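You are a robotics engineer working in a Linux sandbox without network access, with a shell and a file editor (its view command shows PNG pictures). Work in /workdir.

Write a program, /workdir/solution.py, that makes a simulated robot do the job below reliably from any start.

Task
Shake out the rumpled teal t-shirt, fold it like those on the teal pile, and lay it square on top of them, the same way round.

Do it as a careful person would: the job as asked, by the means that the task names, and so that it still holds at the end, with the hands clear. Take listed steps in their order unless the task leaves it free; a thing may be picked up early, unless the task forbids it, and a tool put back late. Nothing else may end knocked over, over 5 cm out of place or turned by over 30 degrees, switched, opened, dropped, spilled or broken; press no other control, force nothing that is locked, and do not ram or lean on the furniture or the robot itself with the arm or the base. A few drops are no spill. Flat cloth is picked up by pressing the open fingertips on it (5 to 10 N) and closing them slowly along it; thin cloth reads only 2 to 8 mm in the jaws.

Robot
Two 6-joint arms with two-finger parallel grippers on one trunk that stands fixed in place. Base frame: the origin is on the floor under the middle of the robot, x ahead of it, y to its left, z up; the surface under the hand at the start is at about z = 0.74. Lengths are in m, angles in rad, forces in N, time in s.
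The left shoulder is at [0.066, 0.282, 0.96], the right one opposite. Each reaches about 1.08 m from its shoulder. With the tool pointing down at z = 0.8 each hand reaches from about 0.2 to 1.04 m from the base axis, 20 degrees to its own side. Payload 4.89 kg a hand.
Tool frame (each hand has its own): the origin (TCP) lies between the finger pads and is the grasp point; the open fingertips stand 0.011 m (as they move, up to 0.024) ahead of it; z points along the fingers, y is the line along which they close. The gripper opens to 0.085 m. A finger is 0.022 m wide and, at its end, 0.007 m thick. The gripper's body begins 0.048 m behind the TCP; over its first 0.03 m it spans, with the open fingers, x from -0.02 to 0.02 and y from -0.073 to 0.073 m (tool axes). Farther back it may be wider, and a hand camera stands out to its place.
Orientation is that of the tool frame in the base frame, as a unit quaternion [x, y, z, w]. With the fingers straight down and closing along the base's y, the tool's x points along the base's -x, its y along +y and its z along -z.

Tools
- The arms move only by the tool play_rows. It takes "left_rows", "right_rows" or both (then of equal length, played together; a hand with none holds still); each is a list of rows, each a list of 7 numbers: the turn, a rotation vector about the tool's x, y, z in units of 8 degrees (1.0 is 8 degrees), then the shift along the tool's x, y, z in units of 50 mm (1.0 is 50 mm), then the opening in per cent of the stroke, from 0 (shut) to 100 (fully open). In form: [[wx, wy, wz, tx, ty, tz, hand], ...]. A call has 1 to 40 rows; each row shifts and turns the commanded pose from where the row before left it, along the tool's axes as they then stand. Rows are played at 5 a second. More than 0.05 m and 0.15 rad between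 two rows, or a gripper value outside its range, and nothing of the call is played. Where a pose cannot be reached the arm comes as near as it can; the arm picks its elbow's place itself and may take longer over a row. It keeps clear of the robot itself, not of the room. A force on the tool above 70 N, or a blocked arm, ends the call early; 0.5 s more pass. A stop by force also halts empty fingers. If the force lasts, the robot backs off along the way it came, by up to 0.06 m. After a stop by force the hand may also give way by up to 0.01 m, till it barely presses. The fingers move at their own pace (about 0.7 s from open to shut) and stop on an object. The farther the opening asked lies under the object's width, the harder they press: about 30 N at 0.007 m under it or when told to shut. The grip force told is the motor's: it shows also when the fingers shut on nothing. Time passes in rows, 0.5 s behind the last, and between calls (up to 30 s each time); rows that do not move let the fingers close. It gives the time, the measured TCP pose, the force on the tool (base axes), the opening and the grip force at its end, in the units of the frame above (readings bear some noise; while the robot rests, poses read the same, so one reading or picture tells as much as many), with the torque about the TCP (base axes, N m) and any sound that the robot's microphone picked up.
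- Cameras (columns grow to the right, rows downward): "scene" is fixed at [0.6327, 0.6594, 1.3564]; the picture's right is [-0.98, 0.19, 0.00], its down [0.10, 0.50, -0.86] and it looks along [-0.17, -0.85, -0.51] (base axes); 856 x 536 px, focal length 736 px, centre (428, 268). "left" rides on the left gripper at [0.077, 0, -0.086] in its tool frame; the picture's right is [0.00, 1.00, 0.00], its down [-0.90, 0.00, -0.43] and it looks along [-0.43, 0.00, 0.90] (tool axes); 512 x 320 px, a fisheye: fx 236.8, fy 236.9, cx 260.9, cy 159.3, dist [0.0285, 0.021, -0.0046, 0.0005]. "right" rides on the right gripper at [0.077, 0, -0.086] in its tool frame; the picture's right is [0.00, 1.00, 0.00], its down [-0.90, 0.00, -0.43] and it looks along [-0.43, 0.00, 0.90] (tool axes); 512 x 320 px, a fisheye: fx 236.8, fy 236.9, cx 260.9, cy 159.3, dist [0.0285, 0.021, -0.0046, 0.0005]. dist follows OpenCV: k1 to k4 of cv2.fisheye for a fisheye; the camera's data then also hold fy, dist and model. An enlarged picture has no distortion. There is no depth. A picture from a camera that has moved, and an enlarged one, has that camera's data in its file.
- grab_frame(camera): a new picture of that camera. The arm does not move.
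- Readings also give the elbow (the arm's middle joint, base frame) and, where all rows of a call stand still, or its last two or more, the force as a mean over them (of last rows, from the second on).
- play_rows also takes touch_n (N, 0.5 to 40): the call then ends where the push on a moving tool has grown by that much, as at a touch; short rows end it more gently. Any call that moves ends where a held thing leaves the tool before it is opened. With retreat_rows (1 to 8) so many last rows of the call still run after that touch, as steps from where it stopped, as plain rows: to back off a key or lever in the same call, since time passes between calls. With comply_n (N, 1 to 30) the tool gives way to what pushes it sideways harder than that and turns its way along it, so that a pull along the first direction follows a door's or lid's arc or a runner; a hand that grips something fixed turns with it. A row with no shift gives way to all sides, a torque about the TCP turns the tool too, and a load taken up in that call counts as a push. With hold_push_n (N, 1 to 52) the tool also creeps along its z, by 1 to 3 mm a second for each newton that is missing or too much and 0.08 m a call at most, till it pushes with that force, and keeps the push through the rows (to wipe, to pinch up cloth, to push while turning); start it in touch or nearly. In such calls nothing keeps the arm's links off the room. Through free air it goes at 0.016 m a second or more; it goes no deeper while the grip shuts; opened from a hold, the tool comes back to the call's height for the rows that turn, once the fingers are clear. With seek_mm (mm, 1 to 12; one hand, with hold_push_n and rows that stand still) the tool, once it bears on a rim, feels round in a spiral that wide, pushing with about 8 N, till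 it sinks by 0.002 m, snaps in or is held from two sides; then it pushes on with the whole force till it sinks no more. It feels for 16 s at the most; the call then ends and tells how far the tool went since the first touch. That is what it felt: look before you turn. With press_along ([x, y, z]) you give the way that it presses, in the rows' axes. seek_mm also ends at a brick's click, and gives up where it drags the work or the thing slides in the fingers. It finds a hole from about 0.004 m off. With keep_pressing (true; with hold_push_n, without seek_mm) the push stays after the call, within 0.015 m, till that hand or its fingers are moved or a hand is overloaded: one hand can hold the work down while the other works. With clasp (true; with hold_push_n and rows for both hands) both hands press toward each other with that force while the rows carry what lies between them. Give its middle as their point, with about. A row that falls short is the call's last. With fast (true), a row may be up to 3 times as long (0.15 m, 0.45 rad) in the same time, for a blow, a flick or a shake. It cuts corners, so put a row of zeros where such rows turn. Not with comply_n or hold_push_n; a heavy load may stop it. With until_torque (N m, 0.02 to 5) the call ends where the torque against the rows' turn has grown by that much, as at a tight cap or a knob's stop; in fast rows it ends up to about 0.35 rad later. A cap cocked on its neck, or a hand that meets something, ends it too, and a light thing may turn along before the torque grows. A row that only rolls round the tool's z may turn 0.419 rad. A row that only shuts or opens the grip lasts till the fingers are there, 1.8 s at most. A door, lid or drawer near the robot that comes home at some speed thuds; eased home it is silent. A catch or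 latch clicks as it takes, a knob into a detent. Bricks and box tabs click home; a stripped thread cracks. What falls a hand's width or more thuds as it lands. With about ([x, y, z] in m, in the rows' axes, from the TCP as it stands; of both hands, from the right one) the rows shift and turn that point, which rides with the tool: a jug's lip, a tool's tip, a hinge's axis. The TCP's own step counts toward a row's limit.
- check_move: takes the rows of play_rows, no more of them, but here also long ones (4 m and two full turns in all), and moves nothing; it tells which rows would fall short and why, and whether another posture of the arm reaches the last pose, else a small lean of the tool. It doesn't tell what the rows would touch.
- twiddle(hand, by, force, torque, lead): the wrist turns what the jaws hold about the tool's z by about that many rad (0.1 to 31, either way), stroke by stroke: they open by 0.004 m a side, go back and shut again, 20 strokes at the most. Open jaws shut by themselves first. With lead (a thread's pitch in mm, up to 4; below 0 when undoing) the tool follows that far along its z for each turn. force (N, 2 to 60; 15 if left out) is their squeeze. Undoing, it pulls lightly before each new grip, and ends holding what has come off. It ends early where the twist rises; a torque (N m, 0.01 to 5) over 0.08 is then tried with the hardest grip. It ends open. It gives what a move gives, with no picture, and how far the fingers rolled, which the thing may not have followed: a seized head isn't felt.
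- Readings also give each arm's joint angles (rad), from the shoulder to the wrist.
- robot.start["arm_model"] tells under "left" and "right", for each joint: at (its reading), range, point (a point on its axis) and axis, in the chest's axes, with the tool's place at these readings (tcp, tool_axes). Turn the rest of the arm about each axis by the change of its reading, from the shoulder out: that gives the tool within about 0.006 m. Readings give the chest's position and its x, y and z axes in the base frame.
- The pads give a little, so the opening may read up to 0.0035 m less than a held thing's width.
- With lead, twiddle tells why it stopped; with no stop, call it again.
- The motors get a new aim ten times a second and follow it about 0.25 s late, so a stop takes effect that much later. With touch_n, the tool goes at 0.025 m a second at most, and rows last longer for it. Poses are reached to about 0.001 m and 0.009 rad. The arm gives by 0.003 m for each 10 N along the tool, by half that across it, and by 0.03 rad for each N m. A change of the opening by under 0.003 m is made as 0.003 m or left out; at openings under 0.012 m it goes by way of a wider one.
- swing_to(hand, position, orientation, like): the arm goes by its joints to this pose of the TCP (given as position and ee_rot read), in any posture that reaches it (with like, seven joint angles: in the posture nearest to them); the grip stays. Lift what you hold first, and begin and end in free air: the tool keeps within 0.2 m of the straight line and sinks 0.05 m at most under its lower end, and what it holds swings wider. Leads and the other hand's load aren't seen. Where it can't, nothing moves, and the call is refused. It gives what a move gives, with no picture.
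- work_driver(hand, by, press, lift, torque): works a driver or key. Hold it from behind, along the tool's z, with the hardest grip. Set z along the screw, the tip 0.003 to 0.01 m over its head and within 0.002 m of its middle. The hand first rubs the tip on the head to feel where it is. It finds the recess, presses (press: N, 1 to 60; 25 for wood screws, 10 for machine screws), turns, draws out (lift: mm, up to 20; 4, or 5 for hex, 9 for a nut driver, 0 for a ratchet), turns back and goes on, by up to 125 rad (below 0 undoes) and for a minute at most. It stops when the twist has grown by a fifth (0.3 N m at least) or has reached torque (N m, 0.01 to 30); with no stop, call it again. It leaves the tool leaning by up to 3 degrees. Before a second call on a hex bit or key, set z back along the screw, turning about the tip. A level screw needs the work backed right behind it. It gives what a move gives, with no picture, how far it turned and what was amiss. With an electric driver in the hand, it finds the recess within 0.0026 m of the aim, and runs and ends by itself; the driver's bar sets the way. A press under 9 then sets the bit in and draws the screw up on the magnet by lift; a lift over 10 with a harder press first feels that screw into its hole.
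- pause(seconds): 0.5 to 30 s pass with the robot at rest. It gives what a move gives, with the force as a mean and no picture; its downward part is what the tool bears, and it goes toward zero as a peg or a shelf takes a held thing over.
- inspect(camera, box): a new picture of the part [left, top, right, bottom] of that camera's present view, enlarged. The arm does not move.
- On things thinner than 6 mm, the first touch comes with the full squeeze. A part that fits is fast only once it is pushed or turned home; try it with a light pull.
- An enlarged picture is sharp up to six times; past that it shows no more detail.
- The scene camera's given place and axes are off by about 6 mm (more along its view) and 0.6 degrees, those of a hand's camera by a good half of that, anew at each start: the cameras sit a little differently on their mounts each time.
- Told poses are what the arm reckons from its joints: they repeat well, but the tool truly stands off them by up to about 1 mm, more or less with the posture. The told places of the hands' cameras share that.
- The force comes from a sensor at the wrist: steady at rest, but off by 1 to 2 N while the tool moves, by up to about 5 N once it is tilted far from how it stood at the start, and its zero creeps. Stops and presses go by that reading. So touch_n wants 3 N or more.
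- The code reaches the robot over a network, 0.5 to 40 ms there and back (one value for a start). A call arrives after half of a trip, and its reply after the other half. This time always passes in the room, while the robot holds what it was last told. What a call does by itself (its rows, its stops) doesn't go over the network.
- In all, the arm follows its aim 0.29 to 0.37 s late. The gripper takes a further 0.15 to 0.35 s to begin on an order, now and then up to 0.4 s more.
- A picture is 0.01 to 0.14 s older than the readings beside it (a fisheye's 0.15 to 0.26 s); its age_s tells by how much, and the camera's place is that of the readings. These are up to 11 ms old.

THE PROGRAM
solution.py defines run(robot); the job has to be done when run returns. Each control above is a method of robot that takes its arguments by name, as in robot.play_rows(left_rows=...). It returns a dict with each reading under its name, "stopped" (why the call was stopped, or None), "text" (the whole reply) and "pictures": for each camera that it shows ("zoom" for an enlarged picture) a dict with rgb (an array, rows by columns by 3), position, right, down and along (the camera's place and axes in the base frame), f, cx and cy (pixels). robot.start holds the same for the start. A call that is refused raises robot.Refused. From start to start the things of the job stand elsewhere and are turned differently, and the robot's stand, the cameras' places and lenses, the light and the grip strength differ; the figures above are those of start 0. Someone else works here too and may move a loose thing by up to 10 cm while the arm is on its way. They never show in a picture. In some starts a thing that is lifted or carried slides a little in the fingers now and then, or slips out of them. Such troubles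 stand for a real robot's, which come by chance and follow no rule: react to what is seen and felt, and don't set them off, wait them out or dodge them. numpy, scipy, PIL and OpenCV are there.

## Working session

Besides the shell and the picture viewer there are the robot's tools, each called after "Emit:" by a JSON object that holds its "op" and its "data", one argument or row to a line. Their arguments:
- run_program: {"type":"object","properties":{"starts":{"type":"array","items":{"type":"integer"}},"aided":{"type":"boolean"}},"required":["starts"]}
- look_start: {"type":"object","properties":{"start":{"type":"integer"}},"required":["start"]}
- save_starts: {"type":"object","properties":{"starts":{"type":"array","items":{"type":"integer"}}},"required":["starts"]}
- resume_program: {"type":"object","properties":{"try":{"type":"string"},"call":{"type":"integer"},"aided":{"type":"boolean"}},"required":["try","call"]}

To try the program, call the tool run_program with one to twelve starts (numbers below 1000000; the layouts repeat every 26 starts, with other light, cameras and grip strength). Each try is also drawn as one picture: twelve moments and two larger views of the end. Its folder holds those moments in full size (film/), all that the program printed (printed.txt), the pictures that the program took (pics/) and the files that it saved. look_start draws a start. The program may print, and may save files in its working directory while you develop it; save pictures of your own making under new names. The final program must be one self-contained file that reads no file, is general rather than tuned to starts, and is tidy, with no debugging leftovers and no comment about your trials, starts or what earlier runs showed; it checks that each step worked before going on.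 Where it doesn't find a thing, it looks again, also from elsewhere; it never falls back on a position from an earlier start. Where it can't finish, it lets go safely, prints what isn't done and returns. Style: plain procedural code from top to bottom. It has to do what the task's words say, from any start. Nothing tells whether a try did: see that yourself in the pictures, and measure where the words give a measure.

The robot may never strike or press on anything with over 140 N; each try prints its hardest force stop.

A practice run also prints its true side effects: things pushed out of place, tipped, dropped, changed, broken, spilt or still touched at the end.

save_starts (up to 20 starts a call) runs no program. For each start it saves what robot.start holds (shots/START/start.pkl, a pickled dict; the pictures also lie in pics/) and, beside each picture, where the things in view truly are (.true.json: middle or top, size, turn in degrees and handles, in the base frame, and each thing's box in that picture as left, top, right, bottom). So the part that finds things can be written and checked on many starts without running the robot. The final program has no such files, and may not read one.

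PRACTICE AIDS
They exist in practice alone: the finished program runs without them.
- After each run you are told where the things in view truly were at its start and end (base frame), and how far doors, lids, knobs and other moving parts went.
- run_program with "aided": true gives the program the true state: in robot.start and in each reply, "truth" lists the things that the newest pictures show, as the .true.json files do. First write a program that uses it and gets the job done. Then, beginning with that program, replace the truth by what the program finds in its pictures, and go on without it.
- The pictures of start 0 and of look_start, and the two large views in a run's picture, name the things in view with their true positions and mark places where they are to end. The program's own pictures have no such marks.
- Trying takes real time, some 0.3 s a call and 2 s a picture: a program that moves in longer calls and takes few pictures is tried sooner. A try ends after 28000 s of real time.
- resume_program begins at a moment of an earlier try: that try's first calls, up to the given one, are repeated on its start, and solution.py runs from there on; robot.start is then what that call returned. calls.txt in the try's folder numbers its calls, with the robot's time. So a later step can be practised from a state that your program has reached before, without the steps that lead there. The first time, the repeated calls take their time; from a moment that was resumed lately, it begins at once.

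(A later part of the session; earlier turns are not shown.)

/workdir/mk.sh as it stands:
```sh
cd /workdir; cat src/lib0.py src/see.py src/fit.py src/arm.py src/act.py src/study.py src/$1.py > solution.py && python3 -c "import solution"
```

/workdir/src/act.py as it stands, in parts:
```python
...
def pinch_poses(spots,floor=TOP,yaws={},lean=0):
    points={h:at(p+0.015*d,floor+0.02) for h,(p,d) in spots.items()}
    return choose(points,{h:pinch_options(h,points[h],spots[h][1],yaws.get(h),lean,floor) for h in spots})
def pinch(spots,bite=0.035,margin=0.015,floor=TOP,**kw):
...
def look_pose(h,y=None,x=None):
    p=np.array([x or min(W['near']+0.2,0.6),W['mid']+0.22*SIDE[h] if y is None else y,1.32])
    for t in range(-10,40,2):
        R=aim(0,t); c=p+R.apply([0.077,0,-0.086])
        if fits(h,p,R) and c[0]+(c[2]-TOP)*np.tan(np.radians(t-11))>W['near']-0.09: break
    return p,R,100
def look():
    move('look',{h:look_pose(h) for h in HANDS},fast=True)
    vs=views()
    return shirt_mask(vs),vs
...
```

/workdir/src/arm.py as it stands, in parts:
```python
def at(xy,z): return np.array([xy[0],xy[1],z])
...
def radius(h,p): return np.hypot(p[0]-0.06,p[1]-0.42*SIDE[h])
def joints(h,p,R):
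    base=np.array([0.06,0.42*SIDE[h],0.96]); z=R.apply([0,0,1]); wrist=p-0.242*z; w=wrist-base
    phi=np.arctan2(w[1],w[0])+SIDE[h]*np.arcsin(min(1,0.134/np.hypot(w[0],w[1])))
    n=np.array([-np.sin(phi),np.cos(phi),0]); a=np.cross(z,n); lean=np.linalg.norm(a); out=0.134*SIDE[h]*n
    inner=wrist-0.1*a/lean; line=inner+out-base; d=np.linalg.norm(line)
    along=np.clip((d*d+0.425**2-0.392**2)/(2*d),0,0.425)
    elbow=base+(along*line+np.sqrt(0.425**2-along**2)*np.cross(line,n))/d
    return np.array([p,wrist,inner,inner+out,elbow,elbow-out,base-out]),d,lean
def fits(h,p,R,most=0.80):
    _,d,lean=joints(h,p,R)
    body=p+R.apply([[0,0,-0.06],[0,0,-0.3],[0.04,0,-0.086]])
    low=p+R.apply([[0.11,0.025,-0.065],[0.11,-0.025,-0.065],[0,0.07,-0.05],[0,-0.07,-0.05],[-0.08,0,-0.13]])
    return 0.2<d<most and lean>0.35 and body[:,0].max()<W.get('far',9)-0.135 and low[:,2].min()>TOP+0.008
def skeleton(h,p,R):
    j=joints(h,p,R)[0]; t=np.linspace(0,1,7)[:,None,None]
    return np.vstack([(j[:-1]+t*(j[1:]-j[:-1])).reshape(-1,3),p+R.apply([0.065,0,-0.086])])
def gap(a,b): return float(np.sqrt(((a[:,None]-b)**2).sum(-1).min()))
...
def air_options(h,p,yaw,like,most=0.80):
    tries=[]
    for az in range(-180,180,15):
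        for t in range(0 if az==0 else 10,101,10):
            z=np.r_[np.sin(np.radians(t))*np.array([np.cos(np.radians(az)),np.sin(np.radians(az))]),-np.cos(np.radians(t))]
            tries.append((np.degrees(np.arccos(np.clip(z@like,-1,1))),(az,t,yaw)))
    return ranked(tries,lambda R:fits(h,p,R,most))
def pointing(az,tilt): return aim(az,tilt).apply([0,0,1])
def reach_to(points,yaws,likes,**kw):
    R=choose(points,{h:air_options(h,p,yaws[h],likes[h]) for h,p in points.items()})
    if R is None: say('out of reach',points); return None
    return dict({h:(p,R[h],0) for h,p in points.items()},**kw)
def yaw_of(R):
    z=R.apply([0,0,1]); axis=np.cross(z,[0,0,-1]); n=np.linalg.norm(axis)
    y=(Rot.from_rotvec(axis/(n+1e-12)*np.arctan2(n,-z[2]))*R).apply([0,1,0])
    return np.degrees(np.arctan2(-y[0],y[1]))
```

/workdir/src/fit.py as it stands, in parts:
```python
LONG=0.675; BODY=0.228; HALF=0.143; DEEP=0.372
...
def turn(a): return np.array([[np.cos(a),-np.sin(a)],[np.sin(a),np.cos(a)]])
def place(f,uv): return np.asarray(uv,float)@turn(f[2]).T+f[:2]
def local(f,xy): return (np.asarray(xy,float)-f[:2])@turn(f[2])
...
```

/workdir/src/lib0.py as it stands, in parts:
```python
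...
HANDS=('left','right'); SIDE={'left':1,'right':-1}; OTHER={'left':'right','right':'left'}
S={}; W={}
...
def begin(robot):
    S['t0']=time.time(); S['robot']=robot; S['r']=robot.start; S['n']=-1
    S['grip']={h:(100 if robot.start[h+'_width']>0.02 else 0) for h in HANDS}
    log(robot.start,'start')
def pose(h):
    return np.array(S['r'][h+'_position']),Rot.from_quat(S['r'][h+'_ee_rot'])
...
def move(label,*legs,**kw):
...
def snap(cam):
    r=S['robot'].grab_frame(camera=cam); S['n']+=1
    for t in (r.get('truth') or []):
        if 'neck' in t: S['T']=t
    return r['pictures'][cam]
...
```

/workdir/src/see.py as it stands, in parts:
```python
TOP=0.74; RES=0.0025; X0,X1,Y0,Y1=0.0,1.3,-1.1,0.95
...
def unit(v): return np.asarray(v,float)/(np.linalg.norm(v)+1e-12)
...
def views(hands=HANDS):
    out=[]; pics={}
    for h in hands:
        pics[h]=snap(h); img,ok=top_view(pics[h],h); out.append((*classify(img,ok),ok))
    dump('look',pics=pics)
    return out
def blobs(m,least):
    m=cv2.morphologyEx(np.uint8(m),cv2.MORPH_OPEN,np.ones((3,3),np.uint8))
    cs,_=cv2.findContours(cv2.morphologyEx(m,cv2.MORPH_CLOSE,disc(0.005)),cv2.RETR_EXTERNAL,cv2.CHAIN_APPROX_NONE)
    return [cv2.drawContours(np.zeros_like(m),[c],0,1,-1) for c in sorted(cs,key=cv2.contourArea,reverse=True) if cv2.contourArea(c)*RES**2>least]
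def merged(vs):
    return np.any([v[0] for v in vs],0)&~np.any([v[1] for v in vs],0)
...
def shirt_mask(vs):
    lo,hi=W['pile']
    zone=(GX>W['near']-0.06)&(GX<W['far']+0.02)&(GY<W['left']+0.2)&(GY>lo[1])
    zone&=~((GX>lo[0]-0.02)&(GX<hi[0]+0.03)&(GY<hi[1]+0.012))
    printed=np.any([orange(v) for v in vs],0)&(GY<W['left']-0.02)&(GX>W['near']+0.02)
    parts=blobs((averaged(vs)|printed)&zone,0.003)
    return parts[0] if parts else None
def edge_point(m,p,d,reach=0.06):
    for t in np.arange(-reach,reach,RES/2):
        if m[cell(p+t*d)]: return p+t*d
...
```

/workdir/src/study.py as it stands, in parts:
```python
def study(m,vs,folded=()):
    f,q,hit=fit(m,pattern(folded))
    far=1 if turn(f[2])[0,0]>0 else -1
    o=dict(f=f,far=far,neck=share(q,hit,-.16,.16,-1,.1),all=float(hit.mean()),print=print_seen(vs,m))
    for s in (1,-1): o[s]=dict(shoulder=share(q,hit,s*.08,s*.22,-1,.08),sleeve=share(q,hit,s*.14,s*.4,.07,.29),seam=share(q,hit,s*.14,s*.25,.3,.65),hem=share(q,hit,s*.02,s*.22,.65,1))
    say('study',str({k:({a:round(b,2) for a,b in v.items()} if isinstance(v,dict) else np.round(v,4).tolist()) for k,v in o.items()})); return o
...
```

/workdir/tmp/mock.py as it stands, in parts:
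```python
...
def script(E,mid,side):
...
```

View /workdir/start0/pics/000_scene.png

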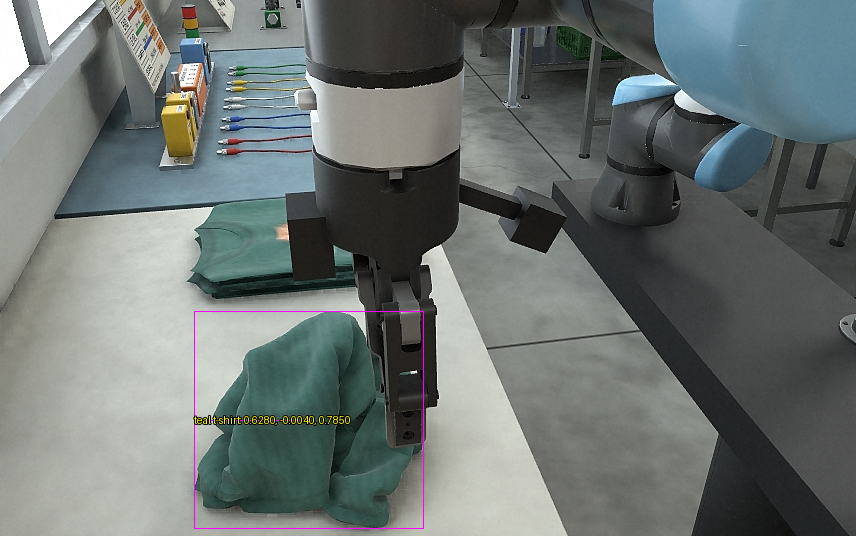

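```bash
cd /workdir; cat tmp/sheet.py tmp/pics.py tmp/ov.py tmp/mock5.py tmp/t4.py; ls runs/010_start13 runs/010_start13/pics; cut -c1-220 runs/010_start13/log.txt | head -80
```

```text
import pickle,sys,glob,os
exec(open('src/lib0.py').read()); exec(open('src/see.py').read())
SH=float(os.environ.get("SH",0))
def tile(f,scale=0.8,marks=True):
    d=pickle.load(open(f,'rb')); S['r']=d['r']; w=d['W']
    if 'mid' not in w: return None
    acc=0;n=0
    for h,p in d['pics'].items():
        img,ok=top_view(p,h); c=np.exp(-((GY-p['position'][1])/0.2)**2*0.5)+1e-6; wt=ok*c**3; acc=acc+img*wt[...,None]; n=n+wt
    im=np.uint8(acc/(n[...,None]+1e-30)).copy()
    im=np.uint8(np.clip(255*(im/np.percentile(im[im>0],90)*0.9)**0.75,0,255))
    if d['T'] and marks:
        for k,q in enumerate(d['T']['own_corners']+[d['T']['neck']]):
            cv2.circle(im,cell(q)[::-1],4,[(255,0,0),(255,120,0),(0,0,255),(0,160,255),(255,0,255)][k],-1 if q[2]<0.78 else 1)
    i0,j0=cell((w['near']-0.1,w["mid"]-0.5-SH)); im=im[max(i0,0):i0+320,max(j0,0):j0+400][::-1,::-1]
    o=np.zeros((320,400,3),np.uint8); o[-im.shape[0]:,-im.shape[1]:]=im
    o=cv2.resize(o,None,fx=scale,fy=scale,interpolation=cv2.INTER_AREA); cv2.putText(o,f.split('/')[-2][9:]+':'+f.split('/')[-1][:3],(2,14),0,0.5,(255,0,0),1)
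    return o
if __name__=='__main__':
    run=sys.argv[1]; sl=eval('np.s_['+sys.argv[2]+']'); scale=float(sys.argv[3]); rows=[]
    for d in sorted(glob.glob(f'runs/{run}_start*')):
        if len(sys.argv)>4 and d.split('start')[1] not in sys.argv[4:]: continue
        rows.append([t for t in (tile(f,scale) for f in sorted(glob.glob(d+'/*_look.pkl'))[sl]) if t is not None])
    n=max(map(len,rows)); z=[t for r in rows for t in r][0]*0
    cv2.imwrite('tmp/m1.png',np.vstack([np.hstack(r+[z]*(n-len(r))) for r in rows])[:,:,::-1])
import sys,cv2,numpy as np,glob
sc=float(sys.argv[1]); c=int(sys.argv[2]); ts=[]
for a in sys.argv[3:]:
    run,st,*ns=a.split(':')
    for n in ns:
        for f in sorted(glob.glob(f'runs/{run}_start{st}/pics/{int(n):03d}_*.png')):
            im=cv2.imread(f); im=cv2.resize(im,(int(856*sc),int(536*sc)),interpolation=cv2.INTER_AREA); cv2.putText(im,f'{st}:{n}',(3,16),0,0.6,(0,0,255),2); ts.append(im)
ts+=[ts[0]*0]*(-len(ts)%c)
cv2.imwrite('tmp/m2.png',np.vstack([np.hstack(ts[i:i+c]) for i in range(0,len(ts),c)]))
import pickle,sys,glob,os
for n in ('lib0','see','fit'): exec(open(f'src/{n}.py').read())
exec(open('tmp/sheet.py').read().split("if __name__")[0].split("exec(open('src/see.py').read())")[1])
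def load(fn):
    d=pickle.load(open(fn,'rb')); S['r']=d['r']; W.clear(); W.update(d['W']); vs=[]
    for h,p in d['pics'].items():
        img,ok=top_view(p,h); vs.append((*classify(img,ok),ok))
    return d,vs
def px(p,k):
    i0,j0=cell((W['near']-0.1,W['mid']-0.5)); i0=max(i0,0)
    return int(round((399.5-((p[1]-Y0)/RES-j0))*k)),int(round((319.5-((p[0]-X0)/RES-i0))*k))
if __name__=='__main__':
    k=float(sys.argv[1]); ts=[]
    for a in sys.argv[2:]:
        run,st,n,*fo=a.split(':'); fn=f'runs/{run}_start{st}/{int(n):03d}_look.pkl'
        im=tile(fn,k); d,vs=load(fn); m=shirt_mask(vs); f,q,hit=fit(m,pattern([int(x) for x in fo]))
        for p in outline(m)[::2]: cv2.circle(im,px(p,k),0,(0,0,255),-1)
        for w,g in zip(place(f,q),hit): cv2.circle(im,px(w,k),1,(255,int(255*g),0),-1)
        if d['T']: print(a,np.round(local(f,np.array(d['T']['own_corners']+[d['T']['neck']])[:,:2]),3).tolist())
        ts.append(im)
    c=2 if k>1 else 3
    ts+=[ts[0]*0]*(-len(ts)%c)
    cv2.imwrite('tmp/m1.png',np.vstack([np.hstack(ts[i:i+c]) for i in range(0,len(ts),c)])[:,:,::-1])
exec(open('/workdir/tmp/mock.py').read().split("if __name__")[0])
def script5(E,mid,side):
    yield from list(script(E,mid,side))[5:]
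    yield from list(script(E,mid,side))[5:6]
trial(0.2975,-0.019,-1,script5); print(open('log.txt').read()[-5000:])
for n in ('lib0','see','fit','arm','act'): exec(open(f'src/{n}.py').read())
R=aim(0,0,4)
for l,r in [((0.365,-0.259,0.929),(0.53,-0.348,0.886)),((0.37,-0.244,0.946),(0.529,-0.344,0.914)),((0.351,-0.266,0.906),(0.53,-0.333,0.881))]:
    print(gap(skeleton('left',np.array(l),R),skeleton('right',np.array(r),R)))
print(joints('left',np.array([0.5901,0.3073,1.0765]),aim()))
say=lambda *a:None
for E,mid in [(0.44,0.12),(0.44,-0.17),(0.44,-0.02),(0.54,0.03),(0.49,0.19),(0.49,-0.02),(0.29,-0.02),(0.19,0.17)]:
  W['far']=E+0.7
  for way in (1,-1):
    o=[]
    for near in HANDS:
        x=max(E+0.02,0.3); y=mid-way*0.31; t=time.time()
        spots={near:(np.array([x,y]),np.array([1.0,0])),OTHER[near]:(np.array([x+0.286,y]),np.array([-1.0,0]))}
        R=pinch_poses(spots,yaws={h:90*SIDE[h] for h in HANDS},lean=20)
        if R is None: o.append('nopinch'); continue
        pts={h:at(p+0.02*d+[0,way*0.56],TOP+0.045) for h,(p,d) in spots.items()}
        e=reach_to(pts,{h:yaw_of(R[h]) for h in R},{h:pointing(-90*SIDE[h],25) for h in HANDS})
        o.append(([(round(yaw_of(R[h])),round(np.degrees(np.arccos(-R[h].apply([0,0,1])[2])))) for h in HANDS],e and [round(np.degrees(np.arccos(-e[h][1].apply([0,0,1])[2]))) for h in HANDS],e and round(gap(*[skeleton(h,*e[h][:2]) for h in HANDS]),2),round(time.time()-t,2)))
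    print(E,mid,way,o)
runs/010_start13:
002_look.pkl
010_look.pkl
018_look.pkl
028_look.pkl
036_look.pkl
calls.txt
film
film.png
log.txt
pics
printed.txt
solution.py

runs/010_start13/pics:
080_left.json
080_left.png
081_right.json
081_right.png
087_scene.json
087_scene.png
090_left.json
090_left.png
091_right.json
091_right.png
096_scene.json
096_scene.png
099_left.json
099_left.png
100_right.json
100_right.png
106_scene.json
106_scene.png
108_scene.json
108_scene.png
111_left.json
111_left.png
112_right.json
112_right.png
113_scene.json
113_scene.png
117_scene.json
117_scene.png
120_right.json
120_right.png
121_scene.json
121_scene.png
  0 start t=117.7 R0 | l [0.497, 0.203, 1.321] F[-0.7, -0.2, -0.5] w0.0851 g0.1 | r [0.497, -0.24, 1.32] F[0.1, -0.4, 0.0] w0.0851 g0.1
      T [[0.674, -0.365, 0.742], [0.384, -0.368, 0.745], [0.438, 0.162, 0.745], [0.763, 0.176, 0.742]] [0.412, 0.286, 0.742] 0.76
study {'f': [0.4107, 0.2974, 3.2141], 'far': -1, 'neck': 0.6804, 'all': 0.6998, 'print': 0.0, 1: {'shoulder': 0.3, 'sleeve': 0.0, 'seam': 0.49, 'hem': 0.92}, -1: {'shoulder': 0.95, 'sleeve': 0.8, 'seam': 0.89, 'hem': 0.9
study {'f': [0.5102, 0.3009, 3.1885], 'far': -1, 'neck': 0.2236, 'all': 0.4636, 'print': 0.0, 1: {'shoulder': 0.22, 'sleeve': 0.0, 'seam': 0.48, 'hem': 0.92}, -1: {'shoulder': 0.03, 'sleeve': 0.09, 'seam': 0.97, 'hem': 0
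pinch {'left': (array([0.75, 0.18]), array([-176.,    0.,  180.])), 'right': (array([ 0.683, -0.346]), array([ 94.,   0., 180.]))}
  3 above[4] t=120.3 R6 | l [0.749, 0.171, 0.831] F[0.8, -0.1, 0.0] w0.0452 g0.1 | r [0.675, -0.343, 0.832] F[-0.1, -0.1, 0.2] w0.0452 g0.1
      T [[0.674, -0.365, 0.742], [0.384, -0.368, 0.745], [0.438, 0.162, 0.745], [0.763, 0.176, 0.742]] [0.412, 0.286, 0.742] 0.76
  4 pinch[10] t=124.6 R42 | l [0.753, 0.156, 0.766] F[0.1, 1.0, 2.8] w0.0032 g23.0 | r [0.659, -0.348, 0.766] F[-0.5, 0.5, 5.6] w0.0029 g22.1
      T [[0.66, -0.354, 0.741], [0.392, -0.37, 0.745], [0.44, 0.16, 0.745], [0.764, 0.157, 0.744]] [0.416, 0.283, 0.742] 0.74
  5 fold[12] t=127.6 R76 | l [0.384, 0.127, 0.775] F[0.9, -0.3, 1.5] w0.0036 g22.8 | r [0.55, -0.355, 0.772] F[0.5, 0.0, 1.1] w0.0029 g23.1
      T [[0.551, -0.36, 0.747], [0.392, -0.37, 0.745], [0.43, 0.16, 0.745], [0.395, 0.129, 0.752]] [0.404, 0.283, 0.742] 0.51
  7 open[8] t=131.0 R113 | l [0.33, 0.123, 0.854] F[0.3, 0.0, -0.6] w0.0851 g0.1 | r [0.495, -0.359, 0.853] F[0.1, -0.3, 0.2] w0.0851 g0.1
      T [[0.511, -0.362, 0.762], [0.375, -0.367, 0.746], [0.381, 0.155, 0.745], [0.342, 0.136, 0.774]] [0.347, 0.277, 0.742] 0.47
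  8 look[4] t=133.3 R117 | l [0.497, 0.2, 1.32] F[-0.1, 0.1, -0.8] w0.0851 g0.0 | r [0.498, -0.24, 1.32] F[0.0, -0.2, 0.3] w0.0851 g0.0
      T [[0.511, -0.362, 0.762], [0.375, -0.367, 0.746], [0.381, 0.155, 0.745], [0.342, 0.136, 0.774]] [0.347, 0.277, 0.742] 0.47
pinch {'left': (array([ 0.329, -0.39 ]), array([-176.,    0., -180.])), 'right': (array([ 0.536, -0.37 ]), array([-176.,    0., -180.]))}
 11 above[6] t=135.2 R122 | l [0.37, -0.244, 0.946] F[1.2, 0.6, -1.0] w0.0452 g0.2 | r [0.529, -0.344, 0.914] F[0.5, -0.3, -0.3] w0.0452 g0.1
      T [[0.511, -0.362, 0.762], [0.375, -0.367, 0.746], [0.381, 0.155, 0.745], [0.342, 0.136, 0.774]] [0.347, 0.277, 0.742] 0.47
      > left hand out of reach, approached as far as the arm can: row 5 (row 5: the arm would meet the other arm; short by 0.055 m and 0.017 rad)
 12 pinch[13] t=136.2 R124 | l [0.365, -0.259, 0.929] F[1.1, -0.1, -0.4] w0.0452 g0.0 | r [0.53, -0.348, 0.886] F[0.2, 0.0, 0.2] w0.0452 g0.1
      T [[0.511, -0.362, 0.762], [0.375, -0.367, 0.746], [0.381, 0.155, 0.745], [0.342, 0.136, 0.774]] [0.347, 0.277, 0.742] 0.47
      > left hand out of reach, approached as far as the arm can: row 1 (row 1: the arm would meet the other arm; short by 0.023 m and 0.0 rad)
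 13 hem[18] t=137.6 R126 | l [0.351, -0.266, 0.906] F[0.4, 0.8, -0.7] w0.0 g13.8 | r [0.53, -0.333, 0.881] F[-0.3, -0.5, 0.5] w0.0 g18.5
      T [[0.511, -0.362, 0.762], [0.375, -0.367, 0.746], [0.381, 0.155, 0.745], [0.342, 0.136, 0.774]] [0.347, 0.277, 0.742] 0.47
      > right hand out of reach, approached as far as the arm can: row 1 (row 1: the arm would meet the other arm; short by 0.014 m and 0.035 rad)
 15 open[8] t=141.1 R130 | l [0.347, -0.21, 0.986] F[1.3, 0.7, -0.3] w0.0851 g0.1 | r [0.526, -0.277, 0.961] F[-0.2, 0.1, 0.3] w0.0851 g0.0
      T [[0.511, -0.362, 0.762], [0.375, -0.367, 0.746], [0.381, 0.155, 0.745], [0.342, 0.136, 0.774]] [0.347, 0.277, 0.742] 0.47
 16 look[4] t=143.3 R132 | l [0.496, 0.198, 1.321] F[0.3, 0.5, -0.8] w0.0851 g0.1 | r [0.497, -0.238, 1.32] F[0.0, -0.7, 0.0] w0.0851 g0.0
      T [[0.511, -0.362, 0.762], [0.375, -0.367, 0.746], [0.381, 0.155, 0.745], [0.342, 0.136, 0.774]] [0.347, 0.277, 0.742] 0.47
pinch {'right': (array([ 0.274, -0.13 ]), array([ 94.,   0., 180.])), 'left': (array([ 0.531, -0.111]), array([ 94.,   0., 180.]))}
 19 above[5] t=145.9 R137 | l [0.523, -0.11, 0.831] F[0.1, -0.3, -0.6] w0.0452 g0.1 | r [0.281, -0.126, 0.832] F[0.4, -0.3, -0.2] w0.0452 g0.0
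      T [[0.511, -0.362, 0.762], [0.375, -0.367, 0.746], [0.381, 0.155, 0.745], [0.342, 0.136, 0.774]] [0.347, 0.277, 0.742] 0.47
 20 pinch[10] t=149.6 R174 | l [0.508, -0.113, 0.768] F[1.9, 1.0, 6.4] w0.0044 g23.0 | r [0.298, -0.128, 0.768] F[-5.9, -0.3, 11.1] w0.0044 g7.6
      T [[0.515, -0.356, 0.759], [0.371, -0.366, 0.745], [0.381, 0.153, 0.745], [0.344, 0.132, 0.773]] [0.347, 0.276, 0.742] 0.47
 21 flip[17] t=154.1 R244 | l [0.789, -0.289, 1.184] F[1.6, 3.8, 4.3] w0.0044 g22.7 | r [0.788, -0.501, 1.186] F[0.0, 0.5, -0.3] w0.0029 g23.3
      T [[0.848, -0.305, 0.965], [0.872, -0.477, 0.934], [0.737, -0.45, 0.861], [0.74, -0.365, 0.868]] [0.733, -0.369, 0.764] 0.12
 23 lay[13] t=157.3 R286 | l [0.387, -0.289, 0.815] F[1.6, 0.8, -0.3] w0.0044 g22.4 | r [0.388, -0.501, 0.815] F[2.0, 0.1, 2.2] w0.0029 g22.6
      T [[0.602, -0.261, 0.749], [0.627, -0.441, 0.808], [0.657, -0.458, 0.78], [0.623, -0.359, 0.763]] [0.732, -0.371, 0.743] 0.29
 25 open[8] t=160.6 R315 | l [0.387, -0.238, 0.895] F[2.2, 1.0, 0.3] w0.0847 g0.1 | r [0.388, -0.551, 0.894] F[0.1, -0.5, 0.2] w0.0851 g0.0
      T [[0.604, -0.261, 0.75], [0.626, -0.44, 0.81], [0.657, -0.458, 0.78], [0.623, -0.359, 0.763]] [0.732, -0.371, 0.743] 0.3
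 26 look[5] t=163.1 R317 | l [0.496, 0.2, 1.322] F[0.2, 0.0, -0.8] w0.0847 g0.0 | r [0.496, -0.393, 1.32] F[0.8, 0.2, 0.1] w0.0851 g0.1
      T [[0.604, -0.261, 0.75], [0.626, -0.44, 0.81], [0.657, -0.458, 0.78], [0.623, -0.359, 0.763]] [0.732, -0.371, 0.743] 0.3
pinch {'right': (array([ 0.538, -0.537]), array([-180.,    0., -180.]))}
 30 above[4] t=165.5 R323 | l [0.496, 0.2, 1.322] F[0.0, 0.2, -0.9] w0.0847 g0.1 | r [0.538, -0.525, 0.867] F[0.1, 0.2, 0.5] w0.06 g0.1
      T [[0.604, -0.261, 0.75], [0.626, -0.44, 0.81], [0.657, -0.458, 0.78], [0.623, -0.359, 0.763]] [0.732, -0.371, 0.743] 0.3
 31 pinch[10] t=168.7 R358 | l [0.496, 0.2, 1.322] F[0.5, -0.5, -0.4] w0.0847 g0.1 | r [0.538, -0.505, 0.809] F[1.7, -6.7, 13.1] w0.0055 g16.8
      T [[0.604, -0.261, 0.75], [0.619, -0.462, 0.805], [0.657, -0.457, 0.78], [0.623, -0.359, 0.763]] [0.732, -0.371, 0.743] 0.29
 32 slide[11] t=171.5 R402 | l [0.496, 0.2, 1.322] F[0.5, 0.2, -0.4] w0.0847 g0.0 | r [0.537, -0.722, 0.811] F[0.7, 2.6, 2.8] w0.0051 g16.0
      T [[0.632, -0.425, 0.794], [0.614, -0.662, 0.815], [0.645, -0.646, 0.78], [0.63, -0.411, 0.752]] [0.732, -0.54, 0.767] 0.34
 34 open[8] t=174.8 R434 | l [0.496, 0.2, 1.322] F[0.0, 0.4, -0.4] w0.0847 g0.0 | r [0.537, -0.762, 0.89] F[-0.1, 0.3, 0.5] w0.0851 g0.1
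      T [[0.632, -0.425, 0.794], [0.617, -0.657, 0.808], [0.646, -0.646, 0.78], [0.63, -0.411, 0.752]] [0.732, -0.541, 0.767] 0.34
 35 look[4] t=176.2 R435 | l [0.496, 0.199, 1.321] F[0.6, -0.8, -1.0] w0.0847 g0.0 | r [0.499, -0.595, 1.319] F[0.8, -0.7, -0.2] w0.0851 g0.1
      T [[0.632, -0.425, 0.794], [0.617, -0.657, 0.808], [0.646, -0.646, 0.78], [0.63, -0.411, 0.752]] [0.732, -0.541, 0.767] 0.34
```

```bash
cd /workdir; cat tmp/mock.py; cat > src/e5.py <<'EOF'
def release(away,wide=30,run=0.03):
    def leg(out,up,g,**kw): return dict({h:(pose(h)[0]+at(d*out,up),None,g) for h,d in away.items()},**kw)
    move('open',leg(0,0,wide/2),leg(0,0.002,wide),leg(0.3*run,0.004,wide),leg(run,0.01,wide,n=2),leg(run+0.02,0.08,wide,n=2))
def far_fold():
    vs=views(); m=shirt_mask(vs)
    o=max((study(m,vs,(s,)) for s in (1,-1)),key=lambda o:o['all']); f=o['f']; s=o['far']
    across,down=s*turn(f[2])[:,0],turn(f[2])[:,1]
    cuff=edge_point(m,place(f,(s*0.33,0.14)),down); v=local(f,edge_point(m,place(f,(s*0.18,LONG)),-down))[1]
    hem=edge_point(m,place(f,(s*BODY,v-0.016)),-across)
    a,b=('left','right') if cuff[1]>hem[1] else ('right','left')
    got=pinch({a:(cuff,down),b:(hem,-across)},bite=0.024,yaws={b:90*SIDE[b]})
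    yaws={h:yaw_of(pose(h)[1]) for h in HANDS}
    def over(k,**kw):
        o={}
        for h,p in got.items():
            u,v=local(f,p); arm=abs(u)-HALF
            o[h]=at(place(f,(s*(HALF+arm-k*(2*arm+0.008)),v)),TOP+0.034+(1-abs(2*k-1))*arm*0.85)
        return reach_to(o,yaws,{h:pointing(0,k*(30 if h==a else 50)) for h in HANDS},**kw)
    move('fold',over(0.25,n=3),over(0.5,n=3),over(0.75,n=3),over(1,n=3))
    snap('scene')
    release({a:-across,b:-across})
    return f
def side_ends(m,f,v):
    across=turn(f[2])[:,0]
    return sorted((edge_point(m,place(f,(s*HALF,v)),-s*across) for s in (1,-1)),key=lambda p:p[0])
def hem_fold(f):
    m,vs=look(); snap('scene'); across,down=turn(f[2]).T
    v=local(f,edge_point(m,place(f,(0,LONG)),-down))[1]
    ends=side_ends(m,f,v-0.03); d=unit(ends[1]-ends[0]); ends=[p+0.012*down for p in ends]
    plans=[]
    for near in HANDS:
        spots={near:(ends[0],d),OTHER[near]:(ends[1],-d)}; kw=dict(yaws={h:90*SIDE[h] for h in HANDS},lean=20)
        R=pinch_poses(spots,**kw)
        if R is None: continue
        e=reach_to({h:at(p+0.02*k-down*2*(v-0.018-DEEP),TOP+0.045) for h,(p,k) in spots.items()},{h:yaw_of(R[h]) for h in R},{h:pointing(-90*SIDE[h],25) for h in HANDS})
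        if e: plans.append((max(radius(h,p) for h in HANDS for p in (spots[h][0],e[h][0])),spots,kw))
    _,spots,kw=min(plans,key=lambda p:p[0])
    got=pinch(spots,bite=0.03,**kw)
    yaws={h:yaw_of(pose(h)[1]) for h in HANDS}
    def over(k,z,**kw):
        return reach_to({h:at(p-down*k*(2*(local(f,p)[1]-DEEP)),TOP+z)+at(0.004*unit(p-got[OTHER[h]]),0) for h,p in got.items()},yaws,{h:pointing(-90*SIDE[h],25) for h in HANDS},step=0.04,**kw)
    move('hem',over(0.15,0.12),over(0.45,0.2),over(0.65,0.19),over(1,0.045))
    snap('scene')
    release({h:-down for h in HANDS})
def flip(f,shift):
    m,vs=look(); snap('scene'); across,down=turn(f[2]).T
    v=local(f,edge_point(m,place(f,(0,DEEP)),-down))[1]
    ends=side_ends(m,f,v-0.03); ends=[p+0.014*down for p in ends]
    way=np.sign(-down[1]); near='right' if way>0 else 'left'; d=unit(ends[1]-ends[0])
    got=pinch({near:(ends[0],d),OTHER[near]:(ends[1],-d)},bite=0.03,yaws={h:-90*way for h in HANDS})
    span=np.linalg.norm(got['left']-got['right'])+0.006; c=(got['left']+got['right'])/2; a0=np.arctan2(*(got['left']-got['right'])[::-1])
    yaw0={h:yaw_of(pose(h)[1]) for h in HANDS}
    def bar(c,z,a,tilt,**kw):
        return reach_to({h:at(c+SIDE[h]*span/2*np.array([np.cos(a),np.sin(a)]),z) for h in HANDS},{h:yaw0[h]+np.degrees(a-a0) for h in HANDS},{h:pointing(-20*SIDE[h],tilt) for h in HANDS},**kw)
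    lo,hi=W['pile']; y=(lo[1]+hi[1])/2+shift; x=lo[0]+0.025; top=TOP+0.45; up=c-down*0.2; start=np.array([x+0.40,y]); a1=np.pi/2
    move('flip',bar(c-down*0.03,TOP+0.15,a0,15,step=0.06),bar(up,top,a0,30,step=0.07),*[bar(up+(start-up)*k,top,a0+(a1-a0)*k,40,step=0.09) for k in (0.33,0.67,1)],fast=True)
    snap('scene')
    move('lay',bar(start-[0.19,0],TOP+0.25,a1,35,step=0.05),bar(np.array([x+0.04,y]),TOP+0.11,a1,25,step=0.05),bar(np.array([x,y]),TOP+0.075,a1,20,n=2),fast=True)
    snap('scene')
    release({h:np.array([0,SIDE[h]]) for h in HANDS},wide=40)
    return x,y
def run(robot):
    begin(robot)
    W.update({'pile':(np.array([0.3625,-0.7425]),np.array([0.715,-0.445])),'near':0.2975,'left':0.4075,'right':-0.445,'mid':-0.019,'far':0.9975})
    f=far_fold()
    hem_fold(f)
    x,y=flip(f,0.0)
    h='right'
    move('look',{h:look_pose(h,y),'left':look_pose('left')},fast=True); views(); snap('scene')
EOF
sh mk.sh e5; cd tmp; python3 mock5.py | cut -c1-200
```

```text
import sys,os,pickle
src=open('/workdir/solution.py').read(); os.makedirs('/tmp/mock',exist_ok=True); os.chdir('/tmp/mock')
exec(src)
class Mock:
    class Refused(Exception): pass
    def __init__(s):
        s.p={h:np.array([0.55,0.3*SIDE[h],1.08]) for h in HANDS}; s.R={h:aim() for h in HANDS}; s.g={h:100 for h in HANDS}; s.t=0; s.start=s.reply(); s.bad=[]
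    def reply(s):
        r=dict(clock=round(s.t,1),stopped=None,text='clock',pictures={'scene':0,'left':0,'right':0})
        for h in HANDS: r.update({h+'_position':s.p[h].tolist(),h+'_ee_rot':s.R[h].as_quat().tolist(),h+'_width':max(0.004,s.g[h]*0.00085),h+'_grasp_force':0,h+'_wrist_force':[0,0,0]})
        return r
    def play_rows(s,fast=False,**kw):
        n=0
        for h in HANDS:
            for row in kw.get(h+'_rows',[]):
                row=np.array(row); k=3 if fast else 1
                assert np.linalg.norm(row[3:6])*0.05<=0.05*k+1e-9 and np.linalg.norm(row[:3])*np.radians(8)<=0.15*k+1e-9 and 0<=row[6]<=100,row
                s.p[h]=s.p[h]+s.R[h].apply(row[3:6]*0.05); s.R[h]=s.R[h]*Rot.from_rotvec(row[:3]*np.radians(8)); s.g[h]=row[6]
                d,q=stretch(h,s.p[h],s.R[h])
                body=s.p[h]+s.R[h].apply([[0,0,-0.06],[0,0,-0.3],[0.04,0,-0.086]])
                if d>0.817 or d<0.17 or q<0.2 or body[:,0].max()>W.get('far',9)-0.12: s.bad.append((S['n']+1,h[0],np.round(s.p[h],2).tolist(),round(d,3),round(q,2)))
            n=max(n,len(kw.get(h+'_rows',[])))
        s.t+=0.2*n+0.5; return s.reply()
    def grab_frame(s,camera): return s.reply()
    def pause(s,seconds): s.t+=seconds; return s.reply()
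def scene(E,mid,poly,printed):
    teal=np.zeros(GX.shape,np.uint8); cv2.fillPoly(teal,[np.int32([cell(p)[::-1] for p in poly])],1)
    y=mid-0.565; teal[(GX>E+0.064)&(GX<E+0.43)&(np.abs(GY-y)<0.145)]=1
    rgb=np.ones(GX.shape+(3,),np.float32); rgb[GX<E]=0.4; rgb[GY>mid+0.42]=(0.7,0.5,0.3); rgb[teal>0]=(0.2,0.4,0.35)
    spots=[(E+0.25,y)]+([np.mean(poly,0)] if printed else [])
    for c in spots:
        k=np.hypot(GX-c[0],GY-c[1])<0.035; rgb[k]=(0.9,0.6,0.4); teal[k]=0
    return [(teal>0,teal==0,rgb,np.ones(GX.shape,bool))]*2
def trial(E,mid,side,script):
    S.clear(); W.clear(); it=iter(script(E,mid,side))
    globals()['views']=lambda *a,**k:scene(E,mid,*next(it))
    globals()['dump']=lambda *a,**k:None
    if os.path.exists('log.txt'): os.remove('log.txt')
    m=Mock(); run(m); print(E,mid,side,'t',round(m.t),'calls',S['n'],'left',len(list(it)),m.bad[:6])
def script(E,mid,side):
    c=np.array([E+0.25,mid]); a=side*np.pi/2
    def lying(x,folded=(),ang=None):
        ang=(0 if side>0 else np.pi) if ang is None else ang
        f=np.r_[0.0,0,ang]; f[:2]=np.array([x,mid])-place(f,(0,0.33)); return f
    yield c+[[-.1,-.1],[.1,-.1],[.12,.1],[-.13,.12]],False
    x=max(E+0.17,0.5); yield np.array([[x,mid-0.15],[x+0.1,mid+0.1],[x,mid+0.3],[x-0.1,mid+0.1]]),False
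    x1=min(max(E+0.02,0.36)+0.54,E+0.56,0.98)
    P=pattern(); A=np.array([0.228,0.66])*[-side,1]; C=np.array([0.365,0.161])*[side,1]
    d=(A-C)*side; f=np.r_[0,0,np.pi/2-np.arctan2(d[1],d[0])]; f[:2]=np.array([x1,mid])-place(f,(A+C)/2)
    q=place(f,resample(P,0.01)[0]); yield q[q[:,0]<x1+0.01],False
    f=lying(max(E-0.1,0.3)+0.21); yield place(f,P),False
    yield place(f,P),True
    f=lying(max(E+0.02,0.3)+0.143); yield place(f,pattern((-side,))),False
    yield place(f,pattern((1,-1))),False
    yield place(f,np.minimum(pattern((1,-1)),[1,DEEP])),False
    yield c+[[-.1,-.1],[.1,-.1],[.12,.1],[-.13,.12]],False
if __name__=='__main__':
    for E,mid in [(0.44,0.12),(0.44,-0.17),(0.54,0.03),(0.49,0.19),(0.29,-0.02),(0.19,0.17)]:
        for side in (1,-1): trial(E,mid,side,script)Traceback (most recent call last):
  File "/workdir/tmp/mock5.py", line 5, in <module>
    trial(0.2975,-0.019,-1,script5); print(open('log.txt').read()[-5000:])
    ~~~~~^^^^^^^^^^^^^^^^^^^^^^^^^^
  File "<string>", line 39, in trial
  File "<string>", line 417, in run
  File "<string>", line 406, in flip
  File "<string>", line 40, in move
AttributeError: 'NoneType' object has no attribute 'get'
```

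```bash
cd /workdir; cut -c1-200 /tmp/mock/log.txt | tail -22
```

```text
  0 start t=0 R0 | l [0.55, 0.3, 1.08] F[0, 0, 0] w0.08499999999999999 g0 | r [0.55, -0.3, 1.08] F[0, 0, 0] w0.08499999999999999 g0
study {'f': [0.4602, 0.3108, 3.1413], 'far': -1, 'neck': 0.9762, 'all': 0.9728, 'print': 0.0, 1: {'shoulder': 0.98, 'sleeve': 0.99, 'seam': 0.99, 'hem': 0.97}, -1: {'shoulder': 0.97, 'sleeve': 0.95, '
study {'f': [0.4592, -0.382, 6.2821], 'far': 1, 'neck': 0.6491, 'all': 0.534, 'print': 0.0, 1: {'shoulder': 0.26, 'sleeve': 0.08, 'seam': 0.36, 'hem': 0.38}, -1: {'shoulder': 0.7, 'sleeve': 1.0, 'seam
pinch {'left': (array([0.79 , 0.173]), array([180.,   0., 180.])), 'right': (array([ 0.688, -0.349]), array([ 90.,   0., 180.]))}
  1 above[4] t=1.3 R0 | l [0.79, 0.169, 0.832] F[0, 0, 0] w0.039 g0 | r [0.684, -0.349, 0.832] F[0, 0, 0] w0.039 g0
  2 pinch[10] t=3.8 R0 | l [0.79, 0.153, 0.765] F[0, 0, 0] w0.004 g0 | r [0.668, -0.349, 0.765] F[0, 0, 0] w0.004 g0
  3 fold[12] t=6.7 R0 | l [0.408, 0.153, 0.774] F[0, 0, 0] w0.004 g0 | r [0.53, -0.349, 0.774] F[0, 0, 0] w0.004 g0
  5 open[7] t=8.6 R0 | l [0.358, 0.153, 0.854] F[0, 0, 0] w0.0255 g0 | r [0.48, -0.349, 0.854] F[0, 0, 0] w0.0255 g0
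  6 look[5] t=10.1 R0 | l [0.498, 0.201, 1.32] F[0, 0, 0] w0.08499999999999999 g0 | r [0.497, -0.239, 1.32] F[0, 0, 0] w0.08499999999999999 g0
pinch {'left': (array([ 0.317, -0.347]), array([ -90.,  -20., -180.])), 'right': (array([ 0.603, -0.347]), array([ 90., -20., 180.]))}
  8 above[6] t=11.8 R1 | l [0.325, -0.34, 0.833] F[0, 0, 0] w0.04499999999999999 g0 | r [0.596, -0.355, 0.833] F[0, 0, 0] w0.04499999999999999 g0
  9 pinch[10] t=14.3 R1 | l [0.343, -0.339, 0.766] F[0, 0, 0] w0.004 g0 | r [0.578, -0.356, 0.766] F[0, 0, 0] w0.004 g0
 10 hem[19] t=18.6 R1 | l [0.339, 0.225, 0.785] F[0, 0, 0] w0.004 g0 | r [0.582, 0.225, 0.785] F[0, 0, 0] w0.004 g0
 12 open[7] t=20.5 R1 | l [0.339, 0.275, 0.865] F[0, 0, 0] w0.0255 g0 | r [0.582, 0.275, 0.865] F[0, 0, 0] w0.0255 g0
 13 look[5] t=22.0 R1 | l [0.498, 0.201, 1.32] F[0, 0, 0] w0.08499999999999999 g0 | r [0.497, -0.239, 1.32] F[0, 0, 0] w0.08499999999999999 g0
pinch {'left': (array([ 0.603, -0.045]), array([ 90.,   0., 180.])), 'right': (array([ 0.317, -0.045]), array([ 90.,   0., 180.]))}
 15 above[4] t=23.3 R1 | l [0.596, -0.045, 0.832] F[0, 0, 0] w0.04499999999999999 g0 | r [0.325, -0.045, 0.832] F[0, 0, 0] w0.04499999999999999 g0
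 16 pinch[10] t=25.8 R1 | l [0.578, -0.045, 0.765] F[0, 0, 0] w0.004 g0 | r [0.343, -0.045, 0.765] F[0, 0, 0] w0.004 g0
out of reach {'left': array([ 0.7875 , -0.47325,  1.19   ]), 'right': array([ 0.7875 , -0.71425,  1.19   ])}
```

```bash
cd /workdir; python3 - <<'EOF'
s=open('src/e5.py').read()
s=s.replace("x,y=flip(f,0.0)","x,y=flip(f,0.15)")
s+='''    m=blobs(merged(views([h])),0.03)[0]
    got=pinch({h:(np.array([x+0.16,y-0.143]),np.array([0,1.0]))},bite=0.035,margin=0.02,floor=TOP+0.039)
    p=pose(h)[0]
    move('slide',{h:(p+[0,-0.02,0.012],None,0),'step':0.015},{h:(p+[0,-0.165,0.012],None,0),'step':0.025},{h:(p+[0,-0.175,0.008],None,0)})
    snap('scene')
    release({h:np.array([0,-1.0])},wide=40)
    move('look',{h:look_pose(h,y-0.15)},fast=True); views([h]); snap('scene')
'''
s=s.replace("    m=blobs(merged(views([h])),0.03)[0]\n","")
open('src/e5.py','w').write(s)
s=open('tmp/mock5.py').read()
s=s.replace("    yield from list(script(E,mid,side))[5:6]\n","    yield from list(script(E,mid,side))[5:7]\n")
open('tmp/mock5.py','w').write(s)
s=open('tmp/mock.py').read()
old=s[s.index("        n=0\n        for h in HANDS:\n            for row"):s.index("        s.t+=0.2*n")]
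new='''        n=max(len(kw.get(h+'_rows',[])) for h in HANDS)
        for i in range(n):
            for h in HANDS:
                if h+'_rows' not in kw: continue
                row=np.array(kw[h+'_rows'][i]); k=3 if fast else 1
                assert np.linalg.norm(row[3:6])*0.05<=0.05*k+1e-9 and np.linalg.norm(row[:3])*np.radians(8)<=0.15*k+1e-9 and 0<=row[6]<=100,row
                s.p[h]=s.p[h]+s.R[h].apply(row[3:6]*0.05); s.R[h]=s.R[h]*Rot.from_rotvec(row[:3]*np.radians(8)); s.g[h]=row[6]
                _,d,q=joints(h,s.p[h],s.R[h])
                body=s.p[h]+s.R[h].apply([[0,0,-0.06],[0,0,-0.3],[0.04,0,-0.086]])
                if d>0.817 or d<0.17 or q<0.2 or body[:,0].max()>W.get('far',9)-0.12: s.bad.append((S['n']+1,h[0],np.round(s.p[h],2).tolist(),round(d,3),round(q,2)))
            g=gap(*[skeleton(h,s.p[h],s.R[h]) for h in HANDS])
            if g<0.125: s.bad.append((S['n']+1,'gap',round(g,3)))
'''
open('tmp/mock.py','w').write(s.replace(old,new))
EOF
sh mk.sh e5; cd tmp; python3 mock5.py | cut -c1-400 | grep -v '^study'
```

```text
0.2975 -0.019 -1 t 46 calls 30 left 1 [(5, 'r', [0.49, -0.35, 0.82], np.float64(0.163), np.float64(0.98)), (5, 'r', [0.48, -0.35, 0.85], np.float64(0.142), np.float64(0.98))]
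  0 start t=0 R0 | l [0.55, 0.3, 1.08] F[0, 0, 0] w0.08499999999999999 g0 | r [0.55, -0.3, 1.08] F[0, 0, 0] w0.08499999999999999 g0
pinch {'left': (array([0.79 , 0.173]), array([180.,   0., 180.])), 'right': (array([ 0.688, -0.349]), array([ 90.,   0., 180.]))}
  1 above[4] t=1.3 R0 | l [0.79, 0.169, 0.832] F[0, 0, 0] w0.039 g0 | r [0.684, -0.349, 0.832] F[0, 0, 0] w0.039 g0
  2 pinch[10] t=3.8 R0 | l [0.79, 0.153, 0.765] F[0, 0, 0] w0.004 g0 | r [0.668, -0.349, 0.765] F[0, 0, 0] w0.004 g0
  3 fold[12] t=6.7 R0 | l [0.408, 0.153, 0.774] F[0, 0, 0] w0.004 g0 | r [0.53, -0.349, 0.774] F[0, 0, 0] w0.004 g0
  5 open[7] t=8.6 R0 | l [0.358, 0.153, 0.854] F[0, 0, 0] w0.0255 g0 | r [0.48, -0.349, 0.854] F[0, 0, 0] w0.0255 g0
  6 look[5] t=10.1 R0 | l [0.498, 0.201, 1.32] F[0, 0, 0] w0.08499999999999999 g0 | r [0.497, -0.239, 1.32] F[0, 0, 0] w0.08499999999999999 g0
pinch {'left': (array([ 0.317, -0.347]), array([ -90.,  -20., -180.])), 'right': (array([ 0.603, -0.347]), array([ 90., -20., 180.]))}
  8 above[6] t=11.8 R1 | l [0.325, -0.34, 0.833] F[0, 0, 0] w0.04499999999999999 g0 | r [0.596, -0.355, 0.833] F[0, 0, 0] w0.04499999999999999 g0
  9 pinch[10] t=14.3 R1 | l [0.343, -0.339, 0.766] F[0, 0, 0] w0.004 g0 | r [0.578, -0.356, 0.766] F[0, 0, 0] w0.004 g0
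 10 hem[19] t=18.6 R1 | l [0.339, 0.225, 0.785] F[0, 0, 0] w0.004 g0 | r [0.582, 0.225, 0.785] F[0, 0, 0] w0.004 g0
 12 open[7] t=20.5 R1 | l [0.339, 0.275, 0.865] F[0, 0, 0] w0.0255 g0 | r [0.582, 0.275, 0.865] F[0, 0, 0] w0.0255 g0
 13 look[5] t=22.0 R1 | l [0.498, 0.201, 1.32] F[0, 0, 0] w0.08499999999999999 g0 | r [0.497, -0.239, 1.32] F[0, 0, 0] w0.08499999999999999 g0
pinch {'left': (array([ 0.603, -0.045]), array([ 90.,   0., 180.])), 'right': (array([ 0.317, -0.045]), array([ 90.,   0., 180.]))}
 15 above[4] t=23.3 R1 | l [0.596, -0.045, 0.832] F[0, 0, 0] w0.04499999999999999 g0 | r [0.325, -0.045, 0.832] F[0, 0, 0] w0.04499999999999999 g0
 16 pinch[10] t=25.8 R1 | l [0.578, -0.045, 0.765] F[0, 0, 0] w0.004 g0 | r [0.343, -0.045, 0.765] F[0, 0, 0] w0.004 g0
 17 flip[20] t=30.3 R1 | l [0.788, -0.323, 1.19] F[0, 0, 0] w0.004 g0 | r [0.788, -0.564, 1.19] F[0, 0, 0] w0.004 g0
 19 lay[13] t=33.4 R2 | l [0.388, -0.323, 0.815] F[0, 0, 0] w0.004 g0 | r [0.387, -0.564, 0.815] F[0, 0, 0] w0.004 g0
 21 open[7] t=35.3 R2 | l [0.388, -0.273, 0.895] F[0, 0, 0] w0.033999999999999996 g0 | r [0.387, -0.614, 0.895] F[0, 0, 0] w0.033999999999999996 g0
 22 look[5] t=36.8 R2 | l [0.498, 0.201, 1.32] F[0, 0, 0] w0.08499999999999999 g0 | r [0.498, -0.444, 1.32] F[0, 0, 0] w0.08499999999999999 g0
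pinch {'right': (array([ 0.548, -0.587]), array([180.,   0., 180.]))}
 24 above[4] t=38.1 R2 | l [0.498, 0.201, 1.32] F[0, 0, 0] w0.08499999999999999 g0 | r [0.548, -0.579, 0.869] F[0, 0, 0] w0.05499999999999999 g0
 25 pinch[10] t=40.6 R2 | l [0.498, 0.201, 1.32] F[0, 0, 0] w0.08499999999999999 g0 | r [0.548, -0.557, 0.804] F[0, 0, 0] w0.004 g0
 26 slide[9] t=42.9 R2 | l [0.498, 0.201, 1.32] F[0, 0, 0] w0.08499999999999999 g0 | r [0.548, -0.732, 0.812] F[0, 0, 0] w0.004 g0
 28 open[7] t=44.8 R2 | l [0.498, 0.201, 1.32] F[0, 0, 0] w0.08499999999999999 g0 | r [0.548, -0.782, 0.892] F[0, 0, 0] w0.033999999999999996 g0
 29 look[4] t=46.1 R2 | l [0.498, 0.201, 1.32] F[0, 0, 0] w0.08499999999999999 g0 | r [0.498, -0.594, 1.32] F[0, 0, 0] w0.08499999999999999 g0
```

```bash
cd /workdir; python3 - <<'EOF'
s=open('src/arm.py').read()
s=s.replace("def fits(h,p,R,most=0.80):","def fits(h,p,R,most=0.80,least=0.2):").replace("return 0.2<d<most","return least<d<most").replace("lambda R:fits(h,p,R,most))","lambda R:fits(h,p,R,most,0.26))")
open('src/arm.py','w').write(s)
EOF
sh mk.sh e5; cd tmp; python3 mock5.py | cut -c1-400 | head -1
```

```text
0.2975 -0.019 -1 t 46 calls 30 left 1 []
```

Emit:
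{"op": "resume_program", "data": {
  "try": "009_start13",
  "call": 61,
  "aided": true
}}

```text
start 13: the program ran to its end; ended at 184 s after 39 calls; force stops 0; side effects: none; picture: runs/011_start13/film.png
truly, at the start (base frame, m): teal t-shirt middle [0.525, -0.085, 0.785], its own corners (two of the hem, then the upper outer ends) [[0.528, -0.097, 0.795], [0.602, -0.045, 0.741], [0.551, -0.091, 0.741], [0.482, 0.033, 0.741]], the middle of its top edge [0.517, -0.047, 0.744], 13% lying open; folded teal t-shirt middle [0.541, -0.584, 0.769], turned -89.0 degrees; folded teal t-shirt middle [0.558, -0.579, 0.749], turned -91.0 degrees
truly, at the end (base frame, m): teal t-shirt middle [0.544, -0.578, 0.781], its own corners (two of the hem, then the upper outer ends) [[0.594, -0.407, 0.742], [0.657, -0.73, 0.781], [0.679, -0.683, 0.78], [0.642, -0.493, 0.752]], the middle of its top edge [0.72, -0.547, 0.776], 33% lying open
```

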